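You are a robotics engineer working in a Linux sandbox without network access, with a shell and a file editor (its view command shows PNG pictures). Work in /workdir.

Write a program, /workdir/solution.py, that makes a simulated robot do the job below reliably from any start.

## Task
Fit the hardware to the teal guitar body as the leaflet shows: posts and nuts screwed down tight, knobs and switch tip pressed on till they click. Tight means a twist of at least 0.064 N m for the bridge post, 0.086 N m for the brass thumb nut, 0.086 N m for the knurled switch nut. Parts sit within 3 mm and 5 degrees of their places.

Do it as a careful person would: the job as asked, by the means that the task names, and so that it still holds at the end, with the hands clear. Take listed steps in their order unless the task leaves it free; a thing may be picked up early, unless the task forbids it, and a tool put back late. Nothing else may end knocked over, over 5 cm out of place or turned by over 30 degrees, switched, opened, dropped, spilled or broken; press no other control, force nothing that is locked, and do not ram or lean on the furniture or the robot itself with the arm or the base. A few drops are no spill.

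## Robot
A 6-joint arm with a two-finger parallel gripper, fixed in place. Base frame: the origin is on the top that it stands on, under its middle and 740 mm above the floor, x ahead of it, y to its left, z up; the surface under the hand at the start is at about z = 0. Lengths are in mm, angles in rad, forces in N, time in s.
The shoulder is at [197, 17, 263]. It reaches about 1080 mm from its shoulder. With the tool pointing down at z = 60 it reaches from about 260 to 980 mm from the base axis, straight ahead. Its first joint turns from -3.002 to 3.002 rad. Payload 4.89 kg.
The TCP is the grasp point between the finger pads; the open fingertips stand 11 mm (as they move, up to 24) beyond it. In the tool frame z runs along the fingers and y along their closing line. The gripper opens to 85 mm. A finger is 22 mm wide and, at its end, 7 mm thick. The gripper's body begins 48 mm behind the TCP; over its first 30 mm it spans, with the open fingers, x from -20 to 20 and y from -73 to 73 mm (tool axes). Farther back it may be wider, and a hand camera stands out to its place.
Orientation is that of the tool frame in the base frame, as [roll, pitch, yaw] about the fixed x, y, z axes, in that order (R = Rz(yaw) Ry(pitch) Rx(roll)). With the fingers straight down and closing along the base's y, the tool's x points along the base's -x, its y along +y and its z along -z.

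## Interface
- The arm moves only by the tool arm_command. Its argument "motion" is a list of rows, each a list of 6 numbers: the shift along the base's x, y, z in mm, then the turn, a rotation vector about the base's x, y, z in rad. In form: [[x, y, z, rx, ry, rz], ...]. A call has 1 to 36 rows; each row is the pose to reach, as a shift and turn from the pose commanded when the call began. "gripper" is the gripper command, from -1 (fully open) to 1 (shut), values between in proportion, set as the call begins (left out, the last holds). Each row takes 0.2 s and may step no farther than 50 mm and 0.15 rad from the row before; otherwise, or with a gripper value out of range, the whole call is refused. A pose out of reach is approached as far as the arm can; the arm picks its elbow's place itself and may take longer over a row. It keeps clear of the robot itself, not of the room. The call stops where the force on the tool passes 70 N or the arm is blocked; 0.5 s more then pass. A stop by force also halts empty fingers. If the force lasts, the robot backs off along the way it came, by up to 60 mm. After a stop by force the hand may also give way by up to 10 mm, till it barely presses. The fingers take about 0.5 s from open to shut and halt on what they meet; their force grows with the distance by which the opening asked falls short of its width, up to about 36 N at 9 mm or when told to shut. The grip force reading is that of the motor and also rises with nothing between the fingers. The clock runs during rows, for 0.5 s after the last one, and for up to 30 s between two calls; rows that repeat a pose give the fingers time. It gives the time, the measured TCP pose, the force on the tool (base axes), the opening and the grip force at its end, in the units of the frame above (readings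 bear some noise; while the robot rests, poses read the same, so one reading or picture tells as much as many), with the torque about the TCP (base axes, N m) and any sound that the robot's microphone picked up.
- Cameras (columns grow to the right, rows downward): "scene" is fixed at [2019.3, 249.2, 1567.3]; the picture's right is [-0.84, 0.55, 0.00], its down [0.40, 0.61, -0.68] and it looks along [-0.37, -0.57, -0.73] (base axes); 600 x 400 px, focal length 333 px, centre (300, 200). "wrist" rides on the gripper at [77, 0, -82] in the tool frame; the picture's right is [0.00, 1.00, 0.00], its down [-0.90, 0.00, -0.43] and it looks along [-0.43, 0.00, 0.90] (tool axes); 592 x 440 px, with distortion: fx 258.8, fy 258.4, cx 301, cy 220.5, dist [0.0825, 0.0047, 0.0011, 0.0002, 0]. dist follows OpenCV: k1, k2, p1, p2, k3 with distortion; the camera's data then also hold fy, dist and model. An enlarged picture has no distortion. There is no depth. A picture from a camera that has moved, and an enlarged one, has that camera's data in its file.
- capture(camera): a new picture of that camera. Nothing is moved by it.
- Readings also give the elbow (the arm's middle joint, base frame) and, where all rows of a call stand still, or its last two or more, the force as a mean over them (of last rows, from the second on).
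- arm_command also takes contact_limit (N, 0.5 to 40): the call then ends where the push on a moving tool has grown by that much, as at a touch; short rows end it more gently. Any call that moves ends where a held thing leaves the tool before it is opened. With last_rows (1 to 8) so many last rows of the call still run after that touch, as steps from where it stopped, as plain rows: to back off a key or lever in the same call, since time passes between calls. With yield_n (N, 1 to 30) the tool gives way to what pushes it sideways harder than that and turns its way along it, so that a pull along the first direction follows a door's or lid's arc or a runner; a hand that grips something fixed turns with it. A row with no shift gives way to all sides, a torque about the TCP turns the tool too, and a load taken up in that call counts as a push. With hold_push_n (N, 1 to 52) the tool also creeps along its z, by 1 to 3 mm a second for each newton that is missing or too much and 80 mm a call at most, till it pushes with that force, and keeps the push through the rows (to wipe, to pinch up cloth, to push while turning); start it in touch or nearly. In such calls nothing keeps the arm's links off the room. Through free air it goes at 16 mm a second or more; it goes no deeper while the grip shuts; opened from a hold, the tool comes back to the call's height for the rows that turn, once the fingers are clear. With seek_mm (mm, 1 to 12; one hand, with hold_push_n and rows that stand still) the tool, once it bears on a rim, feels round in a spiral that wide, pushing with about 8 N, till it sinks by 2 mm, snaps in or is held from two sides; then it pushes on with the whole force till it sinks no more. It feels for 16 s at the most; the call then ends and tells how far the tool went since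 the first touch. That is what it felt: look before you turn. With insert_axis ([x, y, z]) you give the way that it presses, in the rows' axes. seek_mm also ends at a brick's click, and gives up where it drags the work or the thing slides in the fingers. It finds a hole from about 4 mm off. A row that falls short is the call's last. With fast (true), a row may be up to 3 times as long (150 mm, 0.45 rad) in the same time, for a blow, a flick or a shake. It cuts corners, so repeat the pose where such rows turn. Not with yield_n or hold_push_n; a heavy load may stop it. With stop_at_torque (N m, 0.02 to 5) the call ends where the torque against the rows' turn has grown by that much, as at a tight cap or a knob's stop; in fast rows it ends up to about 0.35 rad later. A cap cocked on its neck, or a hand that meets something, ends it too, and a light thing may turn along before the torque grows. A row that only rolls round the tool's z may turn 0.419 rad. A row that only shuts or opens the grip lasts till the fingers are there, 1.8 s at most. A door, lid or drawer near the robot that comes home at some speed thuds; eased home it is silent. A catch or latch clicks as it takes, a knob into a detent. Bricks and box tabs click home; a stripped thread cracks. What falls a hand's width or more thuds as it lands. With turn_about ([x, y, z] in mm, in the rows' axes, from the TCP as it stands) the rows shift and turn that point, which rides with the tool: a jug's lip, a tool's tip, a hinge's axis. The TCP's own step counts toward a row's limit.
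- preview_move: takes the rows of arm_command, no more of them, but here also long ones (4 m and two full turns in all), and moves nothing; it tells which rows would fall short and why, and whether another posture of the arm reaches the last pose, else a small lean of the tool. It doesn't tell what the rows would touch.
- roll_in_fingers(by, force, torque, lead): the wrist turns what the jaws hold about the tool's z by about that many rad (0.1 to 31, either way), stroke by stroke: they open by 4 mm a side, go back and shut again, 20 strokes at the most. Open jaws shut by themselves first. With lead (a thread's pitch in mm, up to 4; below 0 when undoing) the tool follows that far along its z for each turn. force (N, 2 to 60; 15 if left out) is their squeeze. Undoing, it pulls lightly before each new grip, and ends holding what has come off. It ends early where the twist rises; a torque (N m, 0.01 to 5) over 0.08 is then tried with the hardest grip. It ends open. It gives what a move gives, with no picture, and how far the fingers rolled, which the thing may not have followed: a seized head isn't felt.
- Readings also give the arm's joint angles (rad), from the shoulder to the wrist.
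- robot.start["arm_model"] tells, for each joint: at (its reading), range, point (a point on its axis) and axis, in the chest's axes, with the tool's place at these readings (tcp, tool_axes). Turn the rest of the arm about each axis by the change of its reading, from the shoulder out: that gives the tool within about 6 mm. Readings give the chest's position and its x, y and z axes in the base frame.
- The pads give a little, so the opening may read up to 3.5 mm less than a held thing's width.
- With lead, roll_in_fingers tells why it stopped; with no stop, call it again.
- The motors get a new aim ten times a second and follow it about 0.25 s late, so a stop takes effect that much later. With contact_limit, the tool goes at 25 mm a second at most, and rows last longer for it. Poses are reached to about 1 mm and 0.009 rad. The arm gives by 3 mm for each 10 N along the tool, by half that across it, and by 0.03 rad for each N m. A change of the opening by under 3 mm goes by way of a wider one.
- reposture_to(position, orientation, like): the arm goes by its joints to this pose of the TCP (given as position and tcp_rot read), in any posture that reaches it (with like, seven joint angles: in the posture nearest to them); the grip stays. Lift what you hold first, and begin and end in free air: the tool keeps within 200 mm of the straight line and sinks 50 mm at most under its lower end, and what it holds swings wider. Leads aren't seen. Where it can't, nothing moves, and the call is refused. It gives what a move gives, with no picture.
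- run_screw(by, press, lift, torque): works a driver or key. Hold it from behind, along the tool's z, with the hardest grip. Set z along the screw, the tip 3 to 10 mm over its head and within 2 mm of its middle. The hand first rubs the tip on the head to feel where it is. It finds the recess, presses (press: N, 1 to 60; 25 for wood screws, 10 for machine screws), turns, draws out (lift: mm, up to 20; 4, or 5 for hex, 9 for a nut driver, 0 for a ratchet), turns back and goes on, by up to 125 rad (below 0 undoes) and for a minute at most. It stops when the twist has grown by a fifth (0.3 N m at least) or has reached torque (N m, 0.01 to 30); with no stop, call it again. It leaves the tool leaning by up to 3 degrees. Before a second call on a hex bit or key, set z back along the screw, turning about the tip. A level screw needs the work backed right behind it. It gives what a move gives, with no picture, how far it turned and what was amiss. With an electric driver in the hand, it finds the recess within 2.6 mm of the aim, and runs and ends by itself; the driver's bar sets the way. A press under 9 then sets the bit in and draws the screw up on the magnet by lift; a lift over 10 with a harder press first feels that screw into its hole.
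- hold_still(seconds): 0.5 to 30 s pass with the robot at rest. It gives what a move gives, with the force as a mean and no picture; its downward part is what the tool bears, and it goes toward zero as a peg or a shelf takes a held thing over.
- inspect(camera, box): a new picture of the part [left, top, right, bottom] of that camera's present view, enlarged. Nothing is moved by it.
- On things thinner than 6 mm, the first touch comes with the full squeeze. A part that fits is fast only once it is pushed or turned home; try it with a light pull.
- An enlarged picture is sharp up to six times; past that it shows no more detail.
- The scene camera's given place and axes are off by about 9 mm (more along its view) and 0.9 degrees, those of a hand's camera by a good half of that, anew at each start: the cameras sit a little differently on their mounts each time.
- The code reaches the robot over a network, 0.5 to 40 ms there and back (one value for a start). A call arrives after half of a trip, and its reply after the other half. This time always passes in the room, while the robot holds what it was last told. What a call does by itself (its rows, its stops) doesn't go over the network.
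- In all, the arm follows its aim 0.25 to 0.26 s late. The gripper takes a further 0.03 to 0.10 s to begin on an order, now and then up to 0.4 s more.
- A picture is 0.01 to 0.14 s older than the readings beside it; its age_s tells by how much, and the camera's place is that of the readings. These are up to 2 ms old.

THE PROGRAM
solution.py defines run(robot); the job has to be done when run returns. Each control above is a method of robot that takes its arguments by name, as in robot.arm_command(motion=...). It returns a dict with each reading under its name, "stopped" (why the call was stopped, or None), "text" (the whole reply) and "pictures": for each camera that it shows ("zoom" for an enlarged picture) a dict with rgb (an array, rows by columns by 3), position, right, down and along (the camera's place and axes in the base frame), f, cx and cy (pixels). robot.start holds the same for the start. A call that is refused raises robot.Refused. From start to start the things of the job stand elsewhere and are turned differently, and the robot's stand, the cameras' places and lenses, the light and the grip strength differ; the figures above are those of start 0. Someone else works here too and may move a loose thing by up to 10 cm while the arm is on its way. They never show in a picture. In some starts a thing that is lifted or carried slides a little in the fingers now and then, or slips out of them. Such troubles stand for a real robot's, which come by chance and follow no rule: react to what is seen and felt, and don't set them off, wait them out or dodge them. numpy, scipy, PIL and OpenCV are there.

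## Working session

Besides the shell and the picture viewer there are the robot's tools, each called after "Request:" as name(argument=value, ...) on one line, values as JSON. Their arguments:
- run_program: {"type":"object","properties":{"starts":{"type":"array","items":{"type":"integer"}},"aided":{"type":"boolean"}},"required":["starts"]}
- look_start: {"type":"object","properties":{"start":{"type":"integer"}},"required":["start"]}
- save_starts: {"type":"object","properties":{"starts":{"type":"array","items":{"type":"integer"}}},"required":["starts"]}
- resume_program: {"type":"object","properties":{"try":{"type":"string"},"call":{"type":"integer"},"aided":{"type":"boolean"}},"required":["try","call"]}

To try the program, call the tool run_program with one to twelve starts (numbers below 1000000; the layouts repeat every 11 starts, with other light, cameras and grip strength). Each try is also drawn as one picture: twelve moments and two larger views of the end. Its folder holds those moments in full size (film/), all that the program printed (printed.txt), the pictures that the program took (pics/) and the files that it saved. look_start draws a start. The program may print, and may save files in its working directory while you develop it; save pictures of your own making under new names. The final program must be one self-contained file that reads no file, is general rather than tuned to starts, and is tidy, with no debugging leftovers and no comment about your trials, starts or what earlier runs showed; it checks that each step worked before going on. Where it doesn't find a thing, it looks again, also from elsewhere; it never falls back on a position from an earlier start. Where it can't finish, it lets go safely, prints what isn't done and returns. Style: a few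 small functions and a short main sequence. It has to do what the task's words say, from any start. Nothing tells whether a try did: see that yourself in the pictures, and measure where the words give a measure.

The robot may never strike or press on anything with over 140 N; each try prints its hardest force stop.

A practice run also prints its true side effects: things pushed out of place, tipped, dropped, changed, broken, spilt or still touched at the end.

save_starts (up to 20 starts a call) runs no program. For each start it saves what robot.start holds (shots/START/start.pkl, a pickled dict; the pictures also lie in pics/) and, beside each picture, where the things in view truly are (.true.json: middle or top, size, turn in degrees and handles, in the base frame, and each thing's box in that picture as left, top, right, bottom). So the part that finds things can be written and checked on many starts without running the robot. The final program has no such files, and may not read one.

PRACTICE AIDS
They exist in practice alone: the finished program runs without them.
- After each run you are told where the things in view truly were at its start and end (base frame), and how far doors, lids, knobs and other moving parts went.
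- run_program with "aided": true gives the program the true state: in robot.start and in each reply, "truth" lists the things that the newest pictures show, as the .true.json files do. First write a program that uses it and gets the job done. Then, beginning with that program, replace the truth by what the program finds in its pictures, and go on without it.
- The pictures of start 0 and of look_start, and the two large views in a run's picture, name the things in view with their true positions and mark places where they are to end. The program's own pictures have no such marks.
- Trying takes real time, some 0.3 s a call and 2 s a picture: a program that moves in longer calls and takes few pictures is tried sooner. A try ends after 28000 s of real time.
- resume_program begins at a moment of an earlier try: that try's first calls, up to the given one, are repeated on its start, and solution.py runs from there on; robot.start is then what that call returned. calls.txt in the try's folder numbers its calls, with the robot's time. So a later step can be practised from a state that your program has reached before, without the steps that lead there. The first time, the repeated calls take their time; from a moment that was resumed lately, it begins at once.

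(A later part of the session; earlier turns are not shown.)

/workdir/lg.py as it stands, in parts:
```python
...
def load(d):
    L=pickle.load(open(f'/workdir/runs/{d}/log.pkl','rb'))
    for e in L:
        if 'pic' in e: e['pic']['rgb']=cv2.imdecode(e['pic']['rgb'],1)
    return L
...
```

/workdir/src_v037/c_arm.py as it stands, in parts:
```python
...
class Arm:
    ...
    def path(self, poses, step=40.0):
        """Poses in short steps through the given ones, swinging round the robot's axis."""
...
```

```bash
cd /workdir && grep -n "roll_in" runs/037_start217/calls.txt; ls runs/037_start217/pics | wc -l; cat src/c_arm.py
```

```text
98:98 207.5 s roll_in_fingers
99:99 240.3 s roll_in_fingers
124:124 337.6 s roll_in_fingers
125:125 370.4 s roll_in_fingers
178:178 504.9 s roll_in_fingers
179:179 578.4 s roll_in_fingers
204:204 676.4 s roll_in_fingers
205:205 751.0 s roll_in_fingers
358:358 978.2 s roll_in_fingers
359:359 1047.1 s roll_in_fingers
480
# ---------------------------------------------------------------- moving

TOOL = np.diag([-1.0, 1.0, -1.0, 1.0])      # the tool's axes in the hand's frame
CRUISE = 150.0                              # a height of the TCP at which the hand clears everything


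def finger_reach(width):
    """How far the fingertips stand beyond the TCP at an opening."""
    return np.sqrt(57.15 ** 2 - (width / 2 - 6) ** 2) - 32.85


def finger_hulls(width):
    """Points on the outside of each finger and of each finger's links, at an opening."""
    finger = [(0, 0), (3.5, 0), (7, 0), (7, 8), (13, 9), (13, 20), (13, 33), (0, 38)]
    links = [(0, 38), (13, 33), (36, 40), (45, 65), (0, 65)]
    return [np.array([(x, side * (width / 2 + out), z - finger_reach(width))
                      for x in np.linspace(-half, half, 5) for out, z in profile])
            for side in (-1, 1) for profile, half in ((finger, 11), (links, 19))]


def hand_hull(width):
    """Points on the outside of the fingers, the palm and the camera."""
    palm = [circle(38, z)[::16, :3] for z in (78, 100, 130)]
    return np.vstack(finger_hulls(width) + palm + [list(product((-95, -60), (-30, 0, 30), (66, 100)))])


class Arm:
    """The robot in terms of hand poses.

    Its joints move in notches of most of a mm. So `aim`, the pose that it is told to hold, is averaged over
    the readings after short moves, while `pose` is where the hand is."""

    def __init__(self, robot):
        self.robot, self.leaflet, self.rear = robot, None, np.zeros(3)
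        self.load, self.clicked = 0.0, False    # the width of what it holds, and whether that has clicked home
        self.opening = 85.0                     # how far the fingers were last opened
        self.note(robot.start)
        self.lens = robot.start["pictures"]["wrist"]
        self.mount = inv(self.pose) @ camera_of(self.lens)
        self.axis = np.array(robot.start["arm_model"]["point"][0][:2]) + robot.start["chest position"][:2]

    def note(self, reply):
        self.pose = frame(reply["position"])
        self.pose[:3, :3] = Rotation.from_euler("xyz", reply["tcp_rot"]).as_matrix() @ TOOL[:3, :3]
        self.aim, self.readings = self.pose, 1
        self.width, self.stopped, self.text = reply["grip_width"], reply.get("stopped"), reply["text"]
        self.push = reply.get("mean force", reply["ft_force"])[2]
        self.clicked = (self.clicked or "snap" in self.text) and "heard: pop" not in self.text
        self.reply = reply  # dev

    def command(self, poses, **options):
        short, readings = norm(poses[-1][:3, 3] - self.aim[:3, 3]) < 20, self.readings
        self.note(self.robot.arm_command(motion=self.rows(poses), **options))
        miss = change_of(inv(poses[-1]) @ self.pose)
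        if short and not self.stopped and norm(miss[:3]) < 2.5:
            self.readings = min(readings + 1, 4)
            self.aim = poses[-1] @ nudge(miss / self.readings)
        if self.width < self.load - 4:
            self.load = 0.0
            raise Trouble("it slipped out of the fingers")

    def rows(self, poses):
        """The poses as shifts and turns from the aim. A turn goes on past half a circle."""
        rows, last = [], np.zeros(3)
        for pose in poses:
            turn = Rotation.from_matrix(pose[:3, :3] @ self.aim[:3, :3].T).as_rotvec()
            if norm(turn - last) > np.pi:
                turn *= 1 - 2 * np.pi / norm(turn)
            rows.append(np.r_[pose[:3, 3] - self.aim[:3, 3], turn].tolist())
            last = turn
        return rows

    def bearing(self, point):
        return np.arctan2(point[1] - self.axis[1], point[0] - self.axis[0])

    def posture(self, pose):
        """The angle of the last joint at a pose, and points along the arm from the wrist to the shoulder."""
        centre, shoulder = carry(pose, (0, 0, 242)), np.r_[self.axis, 263]
        turn = self.bearing(centre) - np.arcsin(134 / max(norm(centre[:2] - self.axis), 134))
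        out, side, up = frame(yaw=turn)[:3, :3].T
        back = np.cross(pose[:3, 2], side)
        wrist = centre + 100 * back / norm(back)
        span = wrist - 134 * side - shoulder
        rise = np.arctan2(span[2], span @ out) + np.arccos(min((425 ** 2 - 392 ** 2 + span @ span) / (850 * norm(span)), 1))
        elbow = shoulder + 425 * (np.cos(rise) * out + np.sin(rise) * up)
        corners = np.array([centre, wrist, wrist - 140 * side, elbow, elbow + 138 * side, shoulder + 138 * side])
        return np.arctan2(-back @ pose[:3, 1], -back @ pose[:3, 0]), np.linspace(corners[:-1], corners[1:], 12).reshape(-1, 3)

    def clearances(self, pose):
        """How far the arm stays at a pose from what lies on the table, the wall to its rear and the leaflet."""
        links = self.posture(pose)[1]
        spare = [links[:, 2].min() - 130, 98 - (links @ self.rear).max()]
        if self.leaflet:
            hand = self.leaflet.gaps(carry(pose, [(0, 0, 30), (0, 0, 90), (-60, 0, 90), (0, 0, 140), (0, 0, 190)]))
            gaps = self.leaflet.gaps(links)
            spare += [min(hand - (25, 50, 50, 50, 50)), min(gaps) - 58, min(gaps[10:]) - 70]
        return np.array(spare)

    def polar(self, pose):
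        """Bearing, radius, height, yaw from the bearing (as the last joint has to turn), tilt and roll."""
        bearing, last_joint = self.bearing(pose[:3, 3]), self.posture(pose)[0]
        yaw, tilt, roll = Rotation.from_matrix(pose[:3, :3]).as_euler("ZYX")
        return np.array([bearing, norm(pose[:2, 3] - self.axis), pose[2, 3], wrap(yaw - bearing + last_joint) - last_joint,
                         tilt, roll])

    def path(self, poses, step=40.0):
        """Poses in short steps through the given ones, swinging round the robot's axis."""
        between, start = [], self.polar(self.aim)
        for pose in poses:
            change = self.polar(pose) - start
            way = np.hypot(change[0] * max(start[1], start[1] + change[1]), norm(change[1:3]))
            count = int(max(way / step, norm([change[0] + change[3], *change[4:]]) / 0.12)) + 1
            for share in np.arange(1, count) / count:
                bearing, radius, z, yaw, tilt, roll = start + share * change
                at = self.axis + radius * np.array([np.cos(bearing), np.sin(bearing)])
                between.append(frame((*at, z), bearing + yaw, tilt, roll))
            between.append(pose)
            start = start + change
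        return between

    def outward(self, pose, by):
        return frame(by * frame(yaw=self.bearing(pose[:3, 3]))[:3, 0]) @ pose

    def reaches(self, poses):
        steps = self.path(poses)
        least = np.minimum(self.clearances(self.aim), 0) - 2
        if any((self.clearances(step) < least).any() for step in steps) or abs(self.posture(steps[-1])[0]) > 2.95:
            return False
        chosen = [steps[k] for k in np.unique(np.linspace(0, len(steps) - 1, 35).astype(int))[:-1]] + steps[-2:]
        try:
            return "short" not in self.robot.preview_move(motion=self.rows(chosen))["text"]
        except self.robot.Refused:
            return False

    def eased(self, pose):
        """A pose moved along its radius to where the arm is neither cramped nor stretched."""
        hand, wrist = norm(carry(pose, [(0, 0, 0), (0, 0, 242)])[:, :2] - self.axis, axis=1)
        return self.outward(pose, max(340 - min(hand, wrist), 0) - max(wrist - 780, 0))

    def travel(self, goal, then=None, lower=None):
        """Go to a pose over everything that lies between, but only if the arm could go on from there to the pose
        `then`. `lower` brings the way down. Returns whether it went."""
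        height = max(CRUISE, min(self.aim[2, 3], goal[2, 3]))
        start, end = (raised(pose, max(height - pose[2, 3], 0)) for pose in (self.aim, goal))
        ways, easy = [[start, end]], [self.eased(start), self.eased(end)]
        if not np.allclose(easy, ways[0]):
            ways += [[start, *easy, end], [*easy, end], easy]
        beyond = [] if then is None else [raised(self.outward(then, -3), by) for by in (0, 15)]
        for way in [lower(way) for way in ways[:2] if lower] + [way + [goal] for way in ways]:
            if self.reaches(way + beyond):
                self.move(*way)
                return True
        return False

    def move(self, *poses, step=40.0):
        """Go through free air and come to rest."""
        steps = self.path(poses, step)
        while steps:
            some, steps = steps[:22], steps[22:]
            self.command(some + some[-1:] * 3)
            if self.stopped or "out of reach" in self.text:
                raise Trouble(f"a move ended early ({self.stopped or 'out of reach'})")

    def settle(self, goal, stops):
        """Come down to a pose with so many stops on the last mm, which average out the notches."""
        for k in reversed(range(stops)):
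            self.move(raised(goal, 1.7 * k))

    def sink(self, goal, force, step):
        """Go down to a pose in steps of this length, or till the push has grown by the force.
        Returns how far above the pose the hand has ended."""
        steps = self.path([goal], max(step, norm(self.aim[:3, 3] - goal[:3, 3]) / 30))
        self.command(steps + [goal] * 2, contact_limit=force)
        return self.pose[2, 3] - goal[2, 3]

    def creep(self, goal, within):
        """Edge toward a nearby pose till the hand is that close to it."""
        for _ in range(4):
            if norm(self.pose[:3, 3] - goal[:3, 3]) > within and self.push < 3:
                self.move(goal)

    def feel(self, force):
        """Feel round for the way down, then push with the force."""
        self.command([self.aim] * 4, hold_push_n=force, seek_mm=3, insert_axis=[0, 0, -1])

    def lift(self, by, step=10.0):
        self.move(raised(self.aim, by), step=step)

    def grip(self, width):
        """Set the fingers to an opening. Any push is taken off first."""
        if width and self.push > 4:
            self.lift(0.25 * self.push)
        aim, readings, self.load, self.opening = self.aim, self.readings, 0.0, width or self.opening
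        self.command([aim] * 4, gripper=1 - 2 * min(width, 85) / 85)
        self.aim, self.readings = aim, readings

    def shoot(self, point, span):
        """An enlarged picture, `span` mm wide, about a point."""
        camera, lens = self.pose @ self.mount, self.lens
        seen = carry(inv(camera), point)
        ray = seen[:2] / seen[2]
        middle = np.array([lens["cx"], lens["cy"]]) + lens["f"] * ray * (1 + lens.get("dist", [0])[0] * ray @ ray)
        size = np.array(lens["rgb"].shape[1::-1], float)
        half = size / 2 * np.clip(span * lens["f"] / seen[2] / size[0], 1 / 6, 0.98)
        middle = np.clip(middle, half, size - half)
        box = np.r_[middle - half, middle + half].tolist()
        shot = Shot(self.robot.inspect(camera="wrist", box=box)["pictures"]["zoom"], camera)
        for points in finger_hulls(self.width):
            shot.hide(carry(self.pose, points))
        return shot

    def look(self, point, distance, span, turns=(0.0,), tilts=(0.2, 0.5, -0.1, 0.8, -0.35)):
        """A picture of a point from as nearly above as the arm allows; None where it is out of reach."""
        for turn, tilt in product(turns, tilts):
            pose = frame(point, self.bearing(point) + turn, tilt) @ frame(distance * np.array([-0.2, 0, 0.98]))
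            if self.travel(pose @ frame(-self.mount[:3, 3])):
                return self.shoot(point, span)
        return None
```

```bash
cd /workdir && cat src/f_pick.py
```

```text
# ---------------------------------------------------------------- picking up

SLACK = 7.0     # how much wider than a part the fingers open
HOVER = 60.0    # distance from which a part is measured
STOOP = -0.37   # the tilt of the hand at which it takes a toppled part
# Tilts of the hand, and how far from the pads' lowest end it holds a part at each.
CORNER = {0: 11, 0.2: 5, 0.4: 3.2, 0.6: 2.2, 0.75: 0, 0.95: -2}
OFFSETS = (0, -10, 10, -20, 20)     # where along a long part it may be held
CLEARING = (160, -80, TOP)          # a free place on the body, on which toppled parts are stood up


def spanned(kind):
    """Whether the fingers open wide enough to take a part by its ends."""
    return kind.size[0] + SLACK < 85


def breadth(kind, hold):
    return kind.size[np.argmax(abs(hold[:3, 1]))]


def upright_grips(thing, tilts):
    """Poses of the hand in the frame of a part at which it can be fitted, each with a cost."""
    kind = thing.kind
    heights = {kind.grip, max(kind.grip, -0.4), kind.grip + (0 if thing.level else 2.5)}
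    for turn, tilt, offset, height in product(kind.turns, tilts, (0,) if kind.round else OFFSETS, heights):
        corner = frame(yaw=turn) @ frame((offset + CORNER[tilt], 0, height), 0, tilt)
        yield abs(offset) / 8 + 3 * (height - kind.grip), corner @ frame((-11, 0, finger_reach(kind.size[1])))


def toppled_grips(thing):
    """Poses of the hand at which it can tilt a toppled part upright. It leans toward the part's top, and holds it
    as far from the pads' lowest corner as the floor allows."""
    kind, (x, y, z) = thing.kind, thing.pose[:3, 2]
    _, bottom, top = kind.drums[0]
    spot, depth = carry(thing.pose, (0, 0, bottom + 1.5 if z < -0.2 else top - 1.5)), 1.3 + kind.size[1] / 10
    across = min(17, (spot[2] - thing.bottom - 0.6 - depth * np.cos(STOOP)) / np.sin(-STOOP))
    for yaw in heading_of(thing.pose) + np.pi / 2 + kind.turns if z < -0.95 else [np.arctan2(-y, -x)]:
        yield 0, inv(thing.pose) @ frame(spot, yaw, STOOP) @ frame((11 - across, 0, finger_reach(kind.size[0]) - depth))


def rolled_grips(thing):
    """Poses of the hand at which it can roll a long part over: just under what is now its top."""
    kind, quarters = thing.kind, round(np.arctan2(*thing.pose[2, 1:3]) / (np.pi / 2))
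    height, width = kind.size[1:] if quarters % 2 else kind.size[:0:-1]
    for turn, offset in product(kind.turns, OFFSETS):
        middle = frame((offset, 0, kind.size[2] / 2), roll=-quarters * np.pi / 2)
        yield abs(offset) / 8, middle @ frame((0, 0, height / 2 - 4.5 + finger_reach(width)), turn)


def plain_grips(thing):
    """Poses of the hand at which it can lift a toppled part as it lies, by its sides or by its ends."""
    kind, stands = thing.kind, [(0, 4), (0, 18), *islice(CORNER.items(), 4)]
    for axis in np.flatnonzero(abs(thing.pose[2, :3]) < 0.3):
        x, y, z = thing.middle if axis == 2 else carry(thing.pose, (0, 0, np.mean(kind.drums[0][1:])))
        across = np.arctan2(*thing.pose[1::-1, axis]) + np.pi / 2
        for turn, (tilt, inset), height in product((0, np.pi), stands, (thing.bottom + 0.7, z - 2.5)):
            corner = inv(thing.pose) @ frame((x, y, height), across + turn) @ frame((inset, 0, 0), 0, tilt)
            yield (height - thing.bottom + abs(inset - CORNER[tilt])) / 4, corner @ frame((-11, 0, finger_reach(kind.size[axis])))


def grips(thing):
    if thing.pose[2, 2] > 0.55:
        yield from upright_grips(thing, CORNER)
    if not thing.upright and thing.kind is not DISC:
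        yield from toppled_grips(thing) if spanned(thing.kind) else rolled_grips(thing)


def awkwardness(arm, bench, pose):
    """Low where the hand is upright and the camera, or the wrist of a tilted hand, is on the knobs' side of
    the body, away from the leaflet. Infinite where the arm has no room, or the wrist is too near or too far."""
    if not 215 < norm(carry(pose, (0, 0, 242))[:2] - arm.axis) < 920 or min(arm.clearances(pose)) < 0:
        return np.inf
    tilt = tilt_of(pose)
    away = yaw_of(bench.body) + (np.pi / 2 if tilt < 0.15 else -np.pi / 2)
    return 12 * abs(tilt) + 20 * abs(pose[2, 1]) + abs(wrap(yaw_of(pose) - away))


def approach(arm, bench, thing, holds):
    """Bring the open hand near a thing, for the easiest of the grips that has room and was not tried before.
    Returns the hand's pose in the thing's frame at that grip."""
    options = []
    for cost, hold in holds:
        goal = thing.pose @ hold
        cost += awkwardness(arm, bench, goal)
        if np.isfinite(cost):
            tried = sum(norm(change_of(inv(old) @ goal) / (8, 8, 8, 0.4, 0.4, 0.4)) < 1 for old in bench.grips)
            options.append((cost + 4 * tried + bench.crowding(carry(goal, hand_hull(breadth(thing.kind, hold) + SLACK))), hold))
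    for cost, hold in sorted(options, key=lambda option: option[0]):
        goal, opening = thing.pose @ hold, breadth(thing.kind, hold) + SLACK
        if arm.opening != opening:
            arm.grip(opening)
        if arm.travel(goal @ frame((0, 0, HOVER)), goal):
            print('  grip',round(cost,1),'of',round(min(o[0] for o in options),1),'yaw',round(np.degrees(yaw_of(goal))),'tilt',round(tilt_of(goal),2),hold[:3,3],'clear',round(min(arm.clearances(goal))))  # dev
            bench.grips.append(goal)
            return hold
    raise Trouble("there is no way to grip it")


def measure(arm, guess, reach, least=0.95):
    """The pose of a part that lies near the guess, from a close picture."""
    shot = arm.shoot(guess.middle, 1.35 * max(guess.kind.size) + 2.5 * reach + 5)
    thing = locate(shot, guess, reach)
    print('  measure',shot.idx,thing.middle-guess.middle,round(np.degrees(wrap(yaw_of(thing.pose)-yaw_of(guess.pose))),2),round(thing.merit,2))  # dev
    if thing.merit < least * (1 if guess.level else 0.58):
        raise Trouble("it is not where it was expected")
    return thing.pose


def take(arm, bench, thing, holds):
    """Close the fingers on a thing with one of the grips. Returns its pose in the hand."""
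    kind, hold = thing.kind, approach(arm, bench, thing, holds)
    thing.pose = measure(arm, thing, 12)
    goal = thing.pose @ hold
    arm.settle(goal @ frame((0, 0, 20)), 2)
    if all(arm.sink(goal, 8, step) > 2 for step in (4, 1)):
        raise Trouble("the fingers met something on their way down")
    arm.creep(goal, 0.9)
    measure(arm, thing, 2)
    arm.grip(0)
    print('  width',arm.width,arm.push,arm.pose[:3,3]-goal[:3,3])  # dev
    if not -4 < arm.width - breadth(kind, hold) < 1.5:
        raise Trouble("the fingers did not close on it")
    arm.load, arm.clicked, bench.tried = breadth(kind, hold), False, []
    if hold[2, 2] < 0.25 or arm.load != kind.size[1]:
        return inv(hold)
    squared = thing.pose @ frame(yaw=yaw_of(inv(thing.pose) @ arm.pose))
    return inv(arm.pose) @ measure(arm, Thing(kind, squared), 3, 0.6)


def withdraw(arm, by=36):
    """Go back along the fingers. What they hold is first raised off its peg or out of its hole."""
    if arm.pose[2, 3] < CRUISE:
        rise = 14 if arm.load else 0
        arm.move(raised(arm.aim, rise), raised(arm.aim, rise) @ frame((0, 0, by - rise)), step=10)


def ease_off(arm, by):
    """Draw a held part gently up from the body. One that binds on its mate is left there."""
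    if arm.sink(raised(arm.aim, by), 10, 1.5) < -2:
        arm.grip(arm.opening)
        raise Trouble("it binds")


def let_go(arm, by=36):
    arm.grip(arm.opening)
    withdraw(arm, by)


def bring(arm, bench, kind, held, places, aside=0.0):
    """Carry a held part, low over everything, to above the easiest of the places, or so far beside that, away from
    the camera. Returns that place."""
    open_hand = hand_hull(arm.opening)
    hull = np.vstack([open_hand, carry(held, kind.hull), carry(held, kind.paint)])
    hands = [place @ inv(held) for place in places]
    for hand in sorted(hands, key=lambda hand: awkwardness(arm, bench, hand) + bench.crowding(carry(hand, open_hand))):
        if arm.travel(shifted(hand, (aside, 0, 40, 0, 0, 0)), hand, lambda way: bench.lowered(way, hull)):
            return hand @ held
    raise Trouble("its place is out of reach")


def righted(kind, held):
    """The pose of a held part that is as nearly upright as the hand can lean."""
    x, y, z = held[:3, 2]
    return (frame(tilt=min(np.arctan2(-x, z), 1.2)) if spanned(kind) or z > 0.5 else frame(roll=np.sign(y or 1) * 0.95)) @ held


def set_down(arm, bench, thing, held, lean):
    """Put a held part down with the lean of a pose: where it stood, or on the clearing if it had fallen over."""
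    kind, part = thing.kind, Thing(thing.kind, lean)
    spot = frame((*thing.middle[:2], thing.bottom), heading_of(thing.pose)) if thing.level else bench.body @ frame(CLEARING)
    part = part.moved(carry(spot, (0, 0, part.middle[2] - part.bottom)))
    places = [part.turned(heading_of(spot) - heading_of(part.pose) + turn).pose for turn in kind.turns]
    hand = bring(arm, bench, kind, held, places) @ inv(held)
    arm.settle(raised(hand, 14), 2)
    arm.sink(raised(hand, -1.5), 6, 1.2)
    print('  set down',arm.pose[:3,3]-hand[:3,3],arm.push,'hand',Rotation.from_matrix(hand[:3,:3]).as_euler('ZYX'))  # dev


def carry_clear(arm, bench, thing):
    """Carry a toppled part that is hemmed in to the clearing, as it lies."""
    held = take(arm, bench, thing, plain_grips(thing))
    try:
        withdraw(arm)
        set_down(arm, bench, thing, held, thing.pose)
    finally:
        thing.pose = arm.pose @ held


def push_clear(arm, bench, thing):
    """Push a part that is hemmed in along the freest lane, with shut fingers."""
    points, hand, options = carry(thing.pose, thing.kind.hull), hand_hull(0), []
    for turn, across, tilt, z in product(np.arange(12) * np.pi / 6, np.arange(4) * np.pi / 2, (0, 0.4), (0.2, 0.6)):
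        yaw = heading_of(thing.pose) + turn
        way = frame(yaw=yaw)[:3, 0]
        x, y, _ = thing.middle - way * (max((thing.middle - points) @ way) + 14)
        start = frame((x, y, thing.bottom + z * (thing.top - thing.bottom)), yaw + across, tilt) @ frame((0, 0, finger_reach(0)))
        end = thing.moved(thing.middle + 50 * way)
        swept = [points + by * way + (0, 0, 2) for by in (25, 50)] + [carry(start, hand) + by * way for by in (0, 25, 50)]
        cost = norm(end.middle - bench.body[:3, 3]) / 20 + abs(bench.floor(end) - bench.floor(thing))
        cost += awkwardness(arm, bench, start) + bench.crowding(swept[2]) + bench.crowding(np.vstack(swept))
        options.append((cost, start, way))
    arm.grip(0)
    for cost, start, way in sorted(options, key=lambda option: option[0]):
        if np.isfinite(cost) and arm.travel(raised(start, 40), start):
            print('  push',round(cost,1),start[:3,3],way)  # dev
            if arm.sink(start, 8, 1.5) < 3:
                arm.sink(frame(55 * way) @ start, 12, 2)
                thing.pose = frame(way * max((arm.pose - start)[:3, 3] @ way - 5, 0)) @ thing.pose
            print('  pushed',(arm.pose-start)[:3,3],arm.stopped)  # dev
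            return arm.lift(40)
```

```bash
cd /workdir && sed -n 325,420p runs/037_start217/calls.txt | grep -v preview | tr '\n' ';'; echo; ls runs/037_start217/pics | sed -n 1,6p; cat vn.py; python - <<'E'
import json,glob
fs=sorted(glob.glob('runs/037_start217/pics/*.json'))
print(open(fs[100]).read())
E
```

```text
325 868.7 s arm_command;326 870.9 s arm_command;327 872.2 s arm_command;328 873.5 s arm_command;329 874.8 s arm_command;330 874.9 s inspect;331 876.5 s arm_command;332 876.5 s inspect;333 878.6 s arm_command;335 882.5 s arm_command;336 882.5 s inspect;338 885.1 s arm_command;339 885.1 s inspect;340 886.5 s arm_command;341 887.8 s arm_command;342 889.1 s arm_command;343 890.5 s arm_command;344 891.9 s arm_command;345 893.4 s arm_command;346 895.6 s arm_command;348 901.2 s arm_command;349 903.8 s arm_command;350 903.8 s inspect;351 905.2 s arm_command;352 906.5 s arm_command;353 908.4 s arm_command;354 909.7 s arm_command;355 909.8 s inspect;356 911.3 s arm_command;357 911.4 s inspect;358 978.2 s roll_in_fingers;359 1047.1 s roll_in_fingers;360 1048.5 s arm_command;361 1051.2 s arm_command;362 1052.9 s arm_command;364 1057.9 s arm_command;365 1057.9 s inspect;367 1061.7 s arm_command;368 1061.7 s inspect;370 1066.1 s arm_command;371 1066.1 s inspect;373 1069.5 s arm_command;374 1069.5 s inspect;375 1077.6 s arm_command;377 1081.8 s arm_command;378 1081.8 s inspect;379 1083.1 s arm_command;380 1084.5 s arm_command;381 1086.4 s arm_command;382 1087.7 s arm_command;383 1087.7 s inspect;384 1089.3 s arm_command;385 1089.3 s inspect;386 1090.5 s arm_command;387 1092.1 s arm_command;388 1093.4 s arm_command;389 1096.1 s arm_command;390 1097.8 s arm_command;392 1101.8 s arm_command;393 1101.8 s inspect;395 1105.6 s arm_command;396 1105.6 s inspect;398 1110.0 s arm_command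;399 1110.0 s inspect;401 1113.4 s arm_command;402 1113.4 s inspect;403 1123.2 s arm_command;405 1128.8 s arm_command;406 1131.5 s arm_command;407 1131.5 s inspect;408 1132.9 s arm_command;409 1134.2 s arm_command;410 1136.1 s arm_command;411 1136.2 s inspect;412 1137.7 s arm_command;413 1137.7 s inspect;414 1139.0 s arm_command;415 1140.5 s arm_command;416 1141.8 s arm_command;417 1144.5 s arm_command;418 1146.3 s arm_command;420 1151.8 s arm_command;
000_scene.json
000_scene.png
000_wrist.json
000_wrist.png
005_zoom.json
005_zoom.png
# vn.py cols scale run n0 n1 [step]: own pictures by number
from lg import *
import os,sys
run=sys.argv[3]; n0,n1=int(sys.argv[4]),int(sys.argv[5]); step=int(sys.argv[6]) if len(sys.argv)>6 else 1
ims=[]
for f in sorted(glob.glob(f'runs/{run}/pics/*_zoom.png'),key=lambda f:int(os.path.basename(f).split('_')[0])):
    n=int(os.path.basename(f).split('_')[0])
    if n0<=n<=n1:
        im=cv2.imread(f)[...,::-1].copy(); cv2.putText(im,f"{run[-3:]} #{n}",(5,30),0,1.0,(255,255,0),2); ims.append(im)
print(len(ims)); grid(ims[::step][:30],int(sys.argv[1]),scale=float(sys.argv[2]))
{"position": [343.3, 257.2, 158.1], "right": [1.0, -0.0033, -0.0032], "down": [-0.0016, -0.9013, 0.4332], "along": [-0.0043, -0.4332, -0.9013], "f": 1557.6, "cx": 310.5, "cy": -24.1, "age_s": 0.027}
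```

```bash
cd /workdir && python vn.py 4 0.5 037_start217 326 386 && python - <<'E'
import json,glob,os
for f in sorted(glob.glob('runs/037_start217/pics/*.json'),key=lambda f:int(os.path.basename(f).split('_')[0])):
    n=int(os.path.basename(f).split('_')[0])
    if 326<=n<=390:
        d=json.load(open(f)); print(os.path.basename(f),d['position'],d['along'],d['right'])
E
```

```text
10
327_zoom.json [192.8, 132.3, 145.7] [-0.0023, 0.0471, -0.9988] [-1.0, 0.0013, 0.0023]
329_zoom.json [191.9, 132.9, 145.7] [0.0061, 0.0439, -0.9991] [-1.0, 0.0015, -0.0061]
333_zoom.json [341.4, 173.3, 200.5] [0.0061, 0.0442, -0.9991] [-1.0, 0.0014, -0.0061]
336_zoom.json [341.7, 141.8, 200.1] [0.0063, 0.0439, -0.999] [-1.0, 0.0013, -0.0063]
344_zoom.json [342.4, 155.1, 208.3] [0.0037, 0.0431, -0.9991] [-1.0, 0.0024, -0.0036]
361_zoom.json [141.5, 155.6, 201.2] [0.0068, 0.0499, -0.9988] [-0.967, 0.2548, 0.0062]
368_zoom.json [134.9, 132.2, 146.1] [0.0111, 0.0436, -0.999] [-0.9665, 0.2564, 0.0004]
370_zoom.json [134.9, 132.2, 146.1] [0.0111, 0.0436, -0.999] [-0.9665, 0.2564, 0.0004]
375_zoom.json [341.6, 172.2, 182.9] [0.0073, 0.0428, -0.9991] [-1.0, 0.0005, -0.0072]
378_zoom.json [343.2, 142.3, 211.0] [-0.0045, 0.0465, -0.9989] [-1.0, 0.0058, 0.0048]
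389_zoom.json [342.6, 256.3, 218.1] [-0.0016, -0.4282, -0.9037] [0.9999, -0.0088, 0.0024]
```

View /workdir/v/a.png

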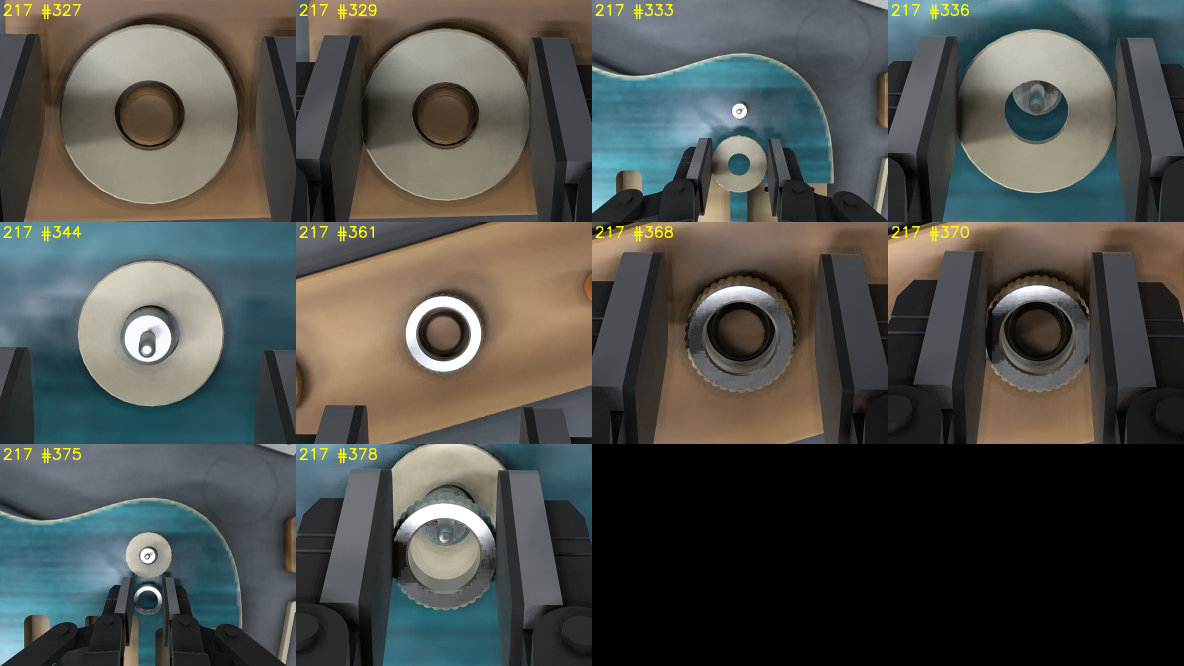

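```bash
cd /workdir && python vn.py 4 0.5 037_start217 386 470 && python - <<'E'
import json,glob,os
for f in sorted(glob.glob('runs/037_start217/pics/*.json'),key=lambda f:int(os.path.basename(f).split('_')[0])):
    n=int(os.path.basename(f).split('_')[0])
    if 386<=n<=470:
        d=json.load(open(f)); print(os.path.basename(f),d['position'],d['along'],d['right'])
E
```

```text
20
389_zoom.json [342.6, 256.3, 218.1] [-0.0016, -0.4282, -0.9037] [0.9999, -0.0088, 0.0024]
394_zoom.json [343.6, 257.3, 158.7] [-0.0014, -0.4338, -0.901] [1.0, -0.003, -0.0001]
396_zoom.json [343.3, 257.2, 158.1] [-0.0043, -0.4332, -0.9013] [1.0, -0.0033, -0.0032]
406_zoom.json [343.0, 178.8, 311.2] [0.2028, 0.1317, -0.9703] [-0.5344, 0.8453, 0.0031]
409_zoom.json [316.6, 314.7, 275.4] [0.0473, -0.2469, -0.9679] [-0.9803, -0.1976, 0.0025]
412_zoom.json [226.4, 103.9, 272.2] [0.5694, 0.3631, -0.7375] [-0.5376, 0.8433, 0.0001]
415_zoom.json [457.2, 251.0, 275.0] [-0.2075, -0.1337, -0.969] [-0.5391, 0.8423, -0.0007]
419_zoom.json [284.6, 235.4, 214.6] [0.301, -0.298, -0.9058] [0.7091, 0.7051, 0.0037]
424_zoom.json [284.5, 235.4, 152.7] [0.3032, -0.3051, -0.9028] [0.7072, 0.707, -0.0014]
426_zoom.json [284.6, 235.5, 152.7] [0.3009, -0.3078, -0.9026] [0.7127, 0.7014, -0.0016]
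434_zoom.json [337.5, 178.5, 309.1] [0.2039, 0.1342, -0.9697] [-0.5432, 0.8396, 0.002]
438_zoom.json [313.3, 315.5, 273.8] [0.0517, -0.2517, -0.9665] [-0.9794, -0.2017, 0.0002]
441_zoom.json [222.0, 103.3, 274.2] [0.5686, 0.3697, -0.7349] [-0.5467, 0.8373, -0.0018]
444_zoom.json [453.8, 253.5, 273.6] [-0.2126, -0.1358, -0.9677] [-0.5453, 0.8383, 0.0023]
449_zoom.json [405.4, 218.5, 212.9] [-0.373, -0.2158, -0.9024] [0.5025, -0.8647, -0.0009]
453_zoom.json [404.5, 218.9, 152.0] [-0.3724, -0.2158, -0.9026] [0.5026, -0.8646, -0.0006]
455_zoom.json [404.5, 219.0, 151.9] [-0.3719, -0.217, -0.9026] [0.5035, -0.864, 0.0003]
464_zoom.json [338.1, 179.4, 308.7] [0.2062, 0.134, -0.9692] [-0.5483, 0.8363, -0.001]
467_zoom.json [312.2, 315.0, 274.7] [0.0512, -0.2427, -0.9688] [-0.9784, -0.2068, 0.0]
470_zoom.json [222.8, 103.3, 274.5] [0.5633, 0.3694, -0.7391] [-0.5458, 0.8379, 0.0029]
```

View /workdir/v/a.png

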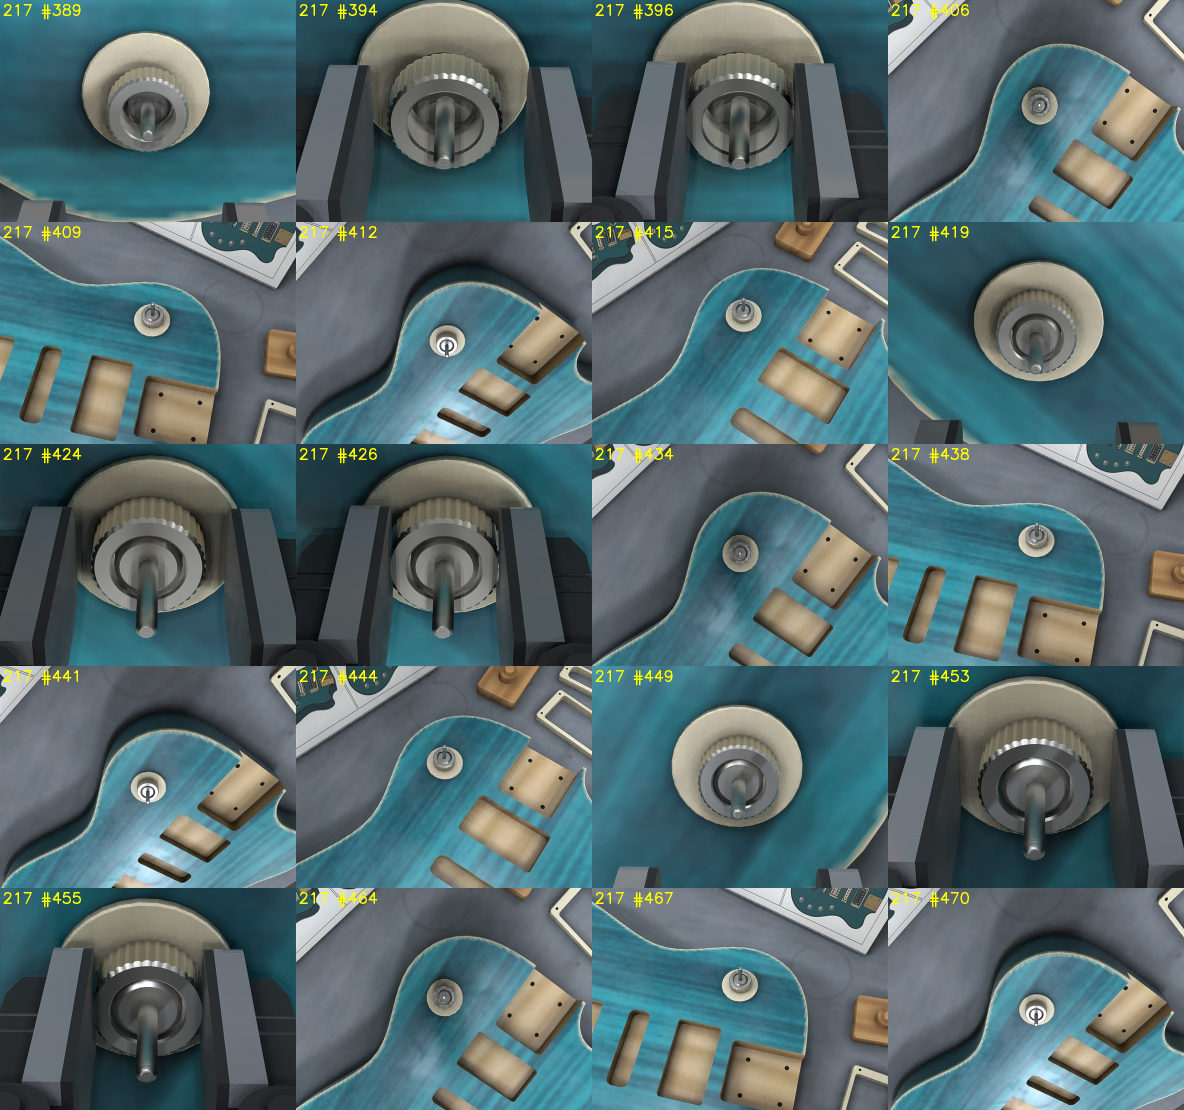

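```bash
cd /workdir && grep -h "rolled" runs/02[5-9]_start*/printed.txt runs/030*/printed.txt | sed 's/^ *//' | awk '{ $2=""; print }' | sed -E 's/\[.*\] *-?[0-9.]+//' | sort | uniq -c | sort -rn | head -20; echo; for r in runs/029_start*; do echo $r; grep -h "rolled" $r/printed.txt | cut -c1-60 | tail -3; done; for r in runs/037_start*; do echo $r $(grep roll_in $r/calls.txt | awk '{print $1}' | tr '\n' ' '); done
```

```text
     71 rolled   None
     70 rolled   the twist at the wrist rose to the torque asked for
      1 rolled   the grip shut on nothing

runs/029_start163
runs/029_start164
runs/029_start165
  rolled 5.55 [0.01 0.6 ] -0.2 the twist at the wrist rose t
  rolled 19.722 [-0.12  0.6 ] 2.2 None
  rolled 17.994 [-0.32  0.2 ] -2.2 the twist at the wrist ro
runs/029_start166
runs/029_start167
runs/029_start168
  rolled 5.445 [-0.5   0.44] -1.2 the twist at the wrist ros
  rolled 19.548 [0.44 0.82] 1.1 None
  rolled 5.445 [0.44 1.02] 0.3 the twist at the wrist rose t
runs/029_start169
  rolled 19.722 [0.34 0.17] 1.0 None
  rolled 5.55 [-0.26 -0.33] -0.4 the twist at the wrist rose
runs/029_start170
  rolled 5.445 [-0.28 -0.04] 1.1 the twist at the wrist rose
  rolled 19.548 [-0.38 -0.07] 1.7 None
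  rolled 5.637 [-0.08 -0.07] 0.2 the twist at the wrist rose
runs/029_start171
  rolled 5.637 [-0.54  0.26] 1.6 the twist at the wrist rose
  rolled 19.722 [-0.29  0.25] 2.1 None
  rolled 18.012 [-0.49  0.55] -1.8 the twist at the wrist ro
runs/029_start172
runs/029_start173
  rolled 19.722 [-0.2  -0.93] 2.7 None
  rolled 17.541 [-0.6  -0.73] -2.1 the twist at the wrist ro
runs/029_start174
runs/037_start211 95 96 120 121 172 173 210 211 405 406
runs/037_start212 79 80 108 109 165 166 194 195 387 388
runs/037_start213 94 95 133 134 198 199 237 238 422 423
runs/037_start214 93 94 135 136 205 206 259 260 519 520
runs/037_start215 98 99 124 125 176 177 205 229 230 409 410
runs/037_start216 83 84 112 113 164 165 190 191 424 425
runs/037_start217 98 99 124 125 178 179 204 205 358 359
runs/037_start218 80 81 105 106 160 161 189 190 382 383
runs/037_start219 80 81 106 107 158 159 187 188 412 413
runs/037_start220 102 103 128 129 185 186 210 211 490 491
runs/037_start221 95 96 133 134 198 199 238 239 432 433
```

```bash
cd /workdir && cat src/e_bench.py; cat rs.py
```

```text
# ---------------------------------------------------------------- what lies where

# Spots about the body at which loose things are looked for.
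SPOTS = [(-290, -70), (-260, 140), (380, 100), (400, -70), (-190, -20), (-160, 200), (490, 20), (-400, -40)]
# Turns and tilts of the hand from which a part that has gone astray is looked for.
SIDES = [(0, 0.2), (1.2, 0.7), (-1.2, 0.7), (0, -0.3), (0, 0.7), (1.2, -0.3), (-1.2, -0.3), (2.4, 0.7), (-2.4, 0.7)]
# The angles from upright at which a pickup may lean on its neighbour.
LEANS = (-2.3, -0.8, 0.8, 2.3)
PATIENCE = 18   # searches in vain after which a part is given up


def headings(thing):
    """A thing turned in all ways that look different."""
    degrees = [0] if thing.aimless else np.arange(0, 360, 20) if thing.kind.round else np.arange(0, 180, 4)
    return [thing.turned(yaw) for yaw in np.radians(degrees)]


def stances(kind, middle, leans=()):
    return [lying(kind, (0, 0, 0), pitch).moved(middle) for pitch in (0, *kind.topples, *leans)]


def wobbles(thing, by):
    """A thing as it is, and turned each way so that its ends move by so many mm."""
    length, width, height = thing.kind.size
    about, angles = frame((0, 0, height / 2)), 2 * by / np.array([np.hypot(width, height), np.hypot(length, height), length])
    turns = product((0, -1, 1), (0, -1, 1), (0,) if thing.kind.round else (0, -1, 1))
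    return [Thing(thing.kind, thing.pose @ about @ nudge(np.r_[0, 0, 0, angles * turn]) @ inv(about)) for turn in turns]


def trued(thing):
    """A thing without a lean too slight to be true. A round one gets its y axis level."""
    yaw, tilt, roll = Rotation.from_matrix(thing.pose[:3, :3]).as_euler("ZYX")
    if thing.kind.round:
        x, y, z = thing.pose[:3, 2]
        yaw, tilt, roll = np.arctan2(-y, -x), -np.arctan2(np.hypot(x, y), z), 0
    angles, slight = np.array([tilt, roll]), 3.3 / np.clip(thing.kind.size[:2], 22, (100, 25))
    off = wrap(angles, np.pi / 2)
    return Thing(thing.kind, frame((0, 0, 0), yaw, *(angles - off * (abs(off) < slight)))).moved(thing.middle)


def recognise(shot, kind, middle, reach):
    """The things of a kind that may stand in their usual way within `reach` of a point."""
    for rough in search([shot], headings(lying(kind, (*middle[:2], kind.rest))), reach, 0.8 if kind.round else 1.7, 6):
        if rough.merit > 0.3 and rough.shows_in(shot):
            pose, share = fit(shot, kind.edges, rough.pose, kind.free, 2.5)
            if share > 0.6 and rough.merit + share > 1.25 and painted(shot, kind, pose) > 0.5:
                yield Thing(kind, pose, rough.merit + share)


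def pole_sign(shots, thing):
    """1 where a pickup's poles show as its pose has them, -1 where they should but do not, 0 where none faces a camera."""
    rims, contrasts = thing.kind.edges[thing.kind.edges[:, 2] == thing.kind.size[2]], []
    for shot in shots:
        sight = shot.pose[:3, 3] - thing.middle
        if sight @ thing.pose[:3, 2] > 0.3 * norm(sight):
            across = [colours(shot, thing.pose, rims[:, :3] + by * rims[:, 3:6]).mean(axis=1) for by in (-1.5, 0, 1.5)]
            contrasts.append(np.median(np.ptp(across, axis=0) / np.mean(across, axis=0)))
    return np.clip((max(contrasts, default=0.15) - 0.15) / 0.1, -1, 1)


def judge(shots, thing):
    """How well a thing's pose agrees with the pictures. Only saddles and poles tell the top of the bridge and of
    a pickup from the underside."""
    def warm(points, least):
        return np.mean([colours(shot, thing.pose, points) @ (1, 0, -least) > 0 for shot in shots])

    share, overturned = np.mean([support(shot, outline(thing, shot), thing.pose) for shot in shots]), thing.pose[2, 2] < -0.7
    if thing.kind is BRIDGE:
        saddles, ends = (warm(list(product(xs, (-2, 0, 2), [11.5])), 1.3) for xs in (range(-28, 29, 2), (-42, -33, 33, 42)))
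        share += -saddles if overturned else saddles - 2 * ends - 0.25
    if thing.kind in PICKUPS:
        share += 0.25 * pole_sign(shots, thing)
    miscoloured = abs(warm(thing.kind.paint, 1.75) - (thing.kind.hue != "plain")) > 0.55
    return share - 0.1 * overturned - miscoloured


def study(shots, lead, floor):
    """The ways in which a part may lie at a rough place, flat on the floor or askew, from pictures of several sides."""
    kind, step = lead.kind, 0.5 if lead.kind.round else 0.9
    for stance in stances(kind, lead.middle, LEANS if kind in PICKUPS else ()):
        guesses = headings(stance) if kind.round else [stance.turned(heading_of(lead.pose) + by) for by in (-0.04, 0, 0.04)]
        flat = search(shots, [Thing(kind, raised(guess.pose, floor - stance.bottom)) for guess in guesses], 10, step, rise=0.1)[0]
        askew = search(shots, guesses, 10, step, rise=10)[0]
        for by in (6, 4, 2.5, 1.2):
            askew = search(shots, wobbles(askew, by), by + 1, step, rise=2 * step * np.ceil(by / 2 / step))[0]
        for rough, free in ((flat, FLAT), (askew, range(6))):
            thing = trued(Thing(kind, fit_views([(shot, outline(rough, shot)) for shot in shots], rough.pose, free, 1.0, 5.0)[0]))
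            yield Thing(kind, thing.pose, rough.merit + judge(shots, thing))


class Bench:
    """The body, what is fitted to it, and the loose things as they were last seen."""

    def __init__(self, arm, body, kinds):
        self.arm, self.body = arm, body
        self.loose = Counter(kinds + [POST_HOLDER, SWITCH_HOLDER])
        self.things, self.tried, self.grips, self.astray = [], [], [], {}
        self.patience = PATIENCE
        self.fitted, self.marks = list(PEGS), np.vstack(list(MARKS.values()))      # in the body's frame

    def fixtures(self):
        return [Thing(BODY, self.body)] + [Thing(thing.kind, self.body @ thing.pose) for thing in self.fitted]

    def all(self, kind):
        return [thing for thing in self.things if thing.kind is kind]

    def tries(self, thing):
        """How often a thing was found where it lies now without being gripped."""
        return sum(kind is thing.kind and norm(middle - thing.middle) < 6 for kind, middle in self.tried)

    def floor(self, thing):
        """The height of the body's top or of the table, whichever is under a thing."""
        return 0 if Thing(BODY, self.body).beside([thing.middle])[0] else TOP

    def has_place(self, thing):
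        """Whether a thing can stand there beside those already known: on its holder, or else free on the table."""
        under = [other for other in self.things + [Thing(BODY, self.body)] if thing.overlaps(other)]
        return (len(self.all(thing.kind)) < self.loose[thing.kind] and under == self.all(HOLDER_OF.get(thing.kind))
                and self.tries(thing) < 5)

    def survey(self):
        """Look round the body till all loose things are well seen."""
        seen, self.things = [], []
        self.arm.grip(85)
        for spot in SPOTS:
            wanted = [kind for kind, count in self.loose.items() if sum(thing.merit > 1.5 for thing in self.all(kind)) < count]
            point = carry(self.body, (*spot, 10))
            shot = self.arm.look(point, 330, 390) if wanted else None
            if shot:
                seen += [thing for kind in wanted for thing in recognise(shot, kind, point, 220)]
                self.things = []
                for thing in sorted(seen, key=lambda thing: (thing.kind in HOLDER_OF, -thing.merit)):
                    if self.has_place(thing):
                        self.things.append(thing)
        print('survey',[(t.kind.name,t.pose[:3,3].round(1).tolist(),round(t.merit,2)) for t in self.things])  # dev
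        print('  missing',[k.name for k,c in self.loose.items() if len(self.all(k))<c])  # dev

    def has_room(self, thing, seat):
        """Whether a part can lie there: on its seat, or else outside of everything known."""
        if norm(carry(inv(self.body), thing.middle)[:2] - seat.at) < 8:
            return thing.bottom > seat.home - 4
        outside = all(other.gaps([thing.middle + (0, 0, 2)])[0] for other in self.fixtures()[1:] + self.things)
        return outside and thing.bottom > max(self.floor(thing) - 14, -4)

    def views(self, point):
        """Pictures of a point from up to four sides, without the body's rim and the known loose things."""
        self.arm.grip(85)
        shots = list(islice(filter(None, (self.arm.look(point, 300, 300, [turn], [tilt]) for turn, tilt in SIDES)), 4))
        for shot in shots:
            shot.strike(carry(self.body, trace(OUTLINE, TOP)[:, :3]), 12)
            for thing in self.things + [self.arm.leaflet]:
                if thing.kind not in HOLDER_OF.values():
                    shot.hide(carry(thing.pose, thing.kind.hull))
        return shots

    def credit(self, thing):
        """The merit of a find, less where it does not touch the floor or was reached for in vain."""
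        return thing.merit - 0.1 * (abs(thing.bottom - self.floor(thing)) > 2) - 0.04 * self.tries(thing)

    def leads(self, seat, shots, point):
        """Rough places of the part for a seat: first the best one close to a point, then those farther round."""
        kind, rough, given, cells = seat.kind, [], [], sorted(product((-64, 0, 64), repeat=2), key=norm)
        for some, count in ((cells[:1], 1), (cells[1:], 5)):
            for cell, z in product(some, (14, 54)):
                guesses = [guess for stance in stances(kind, np.r_[point[:2] + cell, z]) for guess in headings(stance)]
                rough += search(shots, guesses, 33, 1.0 if kind.round else 1.6, 4, rise=20)
            for lead in sorted(rough, key=merit, reverse=True):
                apart = all(norm(lead.middle - other.middle) > 9 + kind.size[0] / 6 for other in given)
                if len(given) < count and apart and self.has_room(lead, seat):
                    given.append(lead)
                    yield lead

    def hunt(self, seat, point, rigour=1.0):
        """The part for a seat, if it lies near a point in whatever way, or None."""
        kind, shots, found = seat.kind, self.views(np.r_[point[:2], 20]) if self.patience > 0 else [], []
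        for lead in self.leads(seat, shots, point) if len(shots) > 1 else ():
            found += [thing for thing in study(shots, lead, self.floor(lead))
                      if self.has_room(thing, seat) and self.tries(thing) < 5]
            if any(thing.merit > kind.sure + 0.4 for thing in found):
                break
        for t in sorted(found,key=merit)[::-1][:3]: print('  hunt',[s.idx for s in shots],t.middle,'body',carry(inv(self.body),t.middle)[:2].round(),'lean',round(np.degrees(np.arccos(np.clip(t.pose[2,2],-1,1)))),'bottom',round(t.bottom,1),round(t.merit,2))  # dev
        found = [thing for thing in found if thing.merit > rigour * kind.sure]
        self.patience -= not found
        return max(found, key=self.credit, default=None)

    def find(self, seat, lost=None):
        """Take a loose part for a seat off the list: the one that was lost, if it is still near, else any.
        Returns None where there is none to be found."""
        kind, thing = seat.kind, lost and self.hunt(seat, lost.middle)
        if lost:
            self.astray[kind] = lost.middle + [(0, 0, 0), *circle(140, 0)[::50, :3]]
        if not thing and (lost or not self.all(kind)):
            self.survey()
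        thing = thing or max(self.all(kind), key=merit, default=None)
        usual = [holder.middle for holder in self.all(HOLDER_OF.get(kind))] + [carry(self.body, (*spot, 0)) for spot in SPOTS]
        for point in self.astray.get(kind, usual):
            thing = thing or self.hunt(seat, point)
        thing = thing or lost and self.hunt(seat, lost.middle, 0.8)
        self.things = [other for other in self.things if other is not thing]
        self.tried += [(kind, thing.middle)] if thing else []
        return thing

    def crowding(self, points):
        """A cost for how near the points come to other things; high where they touch one."""
        points = points + (0, 0, 1)
        gaps = [other.gaps(points).min() for other in self.things + self.fixtures() + [self.arm.leaflet]] + [points[:, 2].min()]
        return sum(2 * max(0, 5 - gap) + 30 * (gap < 0.3) for gap in gaps)

    def lowered(self, way, hull):
        """A way at the least heights at which a hull, in the hand's frame, passes over everything."""
        steps, fixtures, needs = [self.arm.aim] + self.arm.path(way[1:], 22), self.fixtures(), []
        for pose in steps:
            points = carry(pose, hull)
            floor = np.max([np.where(thing.beside(points) < 12, max(thing.top, 30), 30) for thing in fixtures], axis=0)
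            needs.append(pose[2, 3] + (floor + 8 - points[:, 2]).max())
        heights = [*maximum_filter1d(needs, 3), needs[-1]]
        return [raised(pose, height - pose[2, 3]) for pose, height in zip(steps + steps[-1:], heights)]

    def sight(self, shot):
        """Note the body's pose as it shows in a close picture. Returns whether it showed."""
        body, share = best(fit(shot, self.marks, self.body, FLAT, window) for window in (1.5, 5))
        rim = OUTLINE @ np.eye(2, 3)
        seen = share > (0.3 if abs(carry(body, rim) - carry(self.body, rim)).max() < 3 else 0.45)
        d=inv(self.body)@body; print('  body',shot.idx,d[:2,3],round(np.degrees(yaw_of(d)),2),round(share,2),body[:2,3],round(np.degrees(yaw_of(body)),2))  # dev
        if seen:
            self.body = body
        return seen

    def relocate(self):
        """Find the body anew."""
        rough = find_body(self.arm)
        shot = self.arm.look(carry(rough, (30, -25, TOP)), 230, 300, tilts=(0.4, 0.2, 0.6))
        pose, share = fit(shot, self.marks, raised(rough, self.body[2, 3]), FLAT, 5.0, 10.0) if shot else (rough, 0)
        print('  relocate',pose[:3,3],np.degrees(yaw_of(pose)),share)  # dev
        if share < 0.45:
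            raise Trouble("the body's marks were not seen")
        self.body = pose

    def mount(self, thing):
        """Note a part, in the body's frame, as fitted: its edges replace the marks that it hides."""
        edges, turn = thing.kind.edges[thing.kind.edges[:, 6] == RIM], thing.pose[:3, :3]
        edges = np.c_[carry(thing.pose, edges[:, :3]), edges[:, 3:6] @ turn.T, edges[:, 6]]
        self.marks = np.vstack([self.marks[thing.gaps(self.marks[:, :3]) > 2], edges])
        self.fitted.append(thing)
        self.tried, self.patience = [], PATIENCE
        self.loose[thing.kind] -= 1

    def unmount(self, seat):
        """Note that the part of a seat has come loose again."""
        self.fitted = [thing for thing in self.fitted if thing.kind is not seat.kind or norm(thing.middle[:2] - seat.at) > 5]
        self.loose[seat.kind] += 1
# rs.py RUN done_count "python body": dev build that goes on from a moment of a final-build run
import sys,subprocess,pickle,numpy as np
from off import *
run,done,code=sys.argv[1],int(sys.argv[2]),sys.argv[3]
mount,body=pickle.load(open(f'runs/{run}/cal.pkl','rb'))
subprocess.run(['python','build.py','dev'])
open('solution.py','a').write(f'''
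def _run(robot):
    robot.start['pictures']={{c:robot.capture(camera=c)['pictures'][c] for c in ('scene','wrist')}}
    arm=Arm(robot); arm.mount=arm.mount@np.array({(inv(M0)@mount).tolist()}); body=np.array({body.tolist()})
    arm.rear=body[:3,1]; arm.leaflet=Thing(LEAFLET,body@frame((40,900,0))@LEAN)
    bench=Bench(arm,body,[s.kind for s in SEATS])
    for s in SEATS[:{done}]: bench.mount(Thing(s.kind,s.pose(s.home)))
    def leaflet(): arm.leaflet=None; arm.leaflet=find_leaflet(arm,body)
'''+''.join('    '+l+'\n' for l in code.splitlines()))
```

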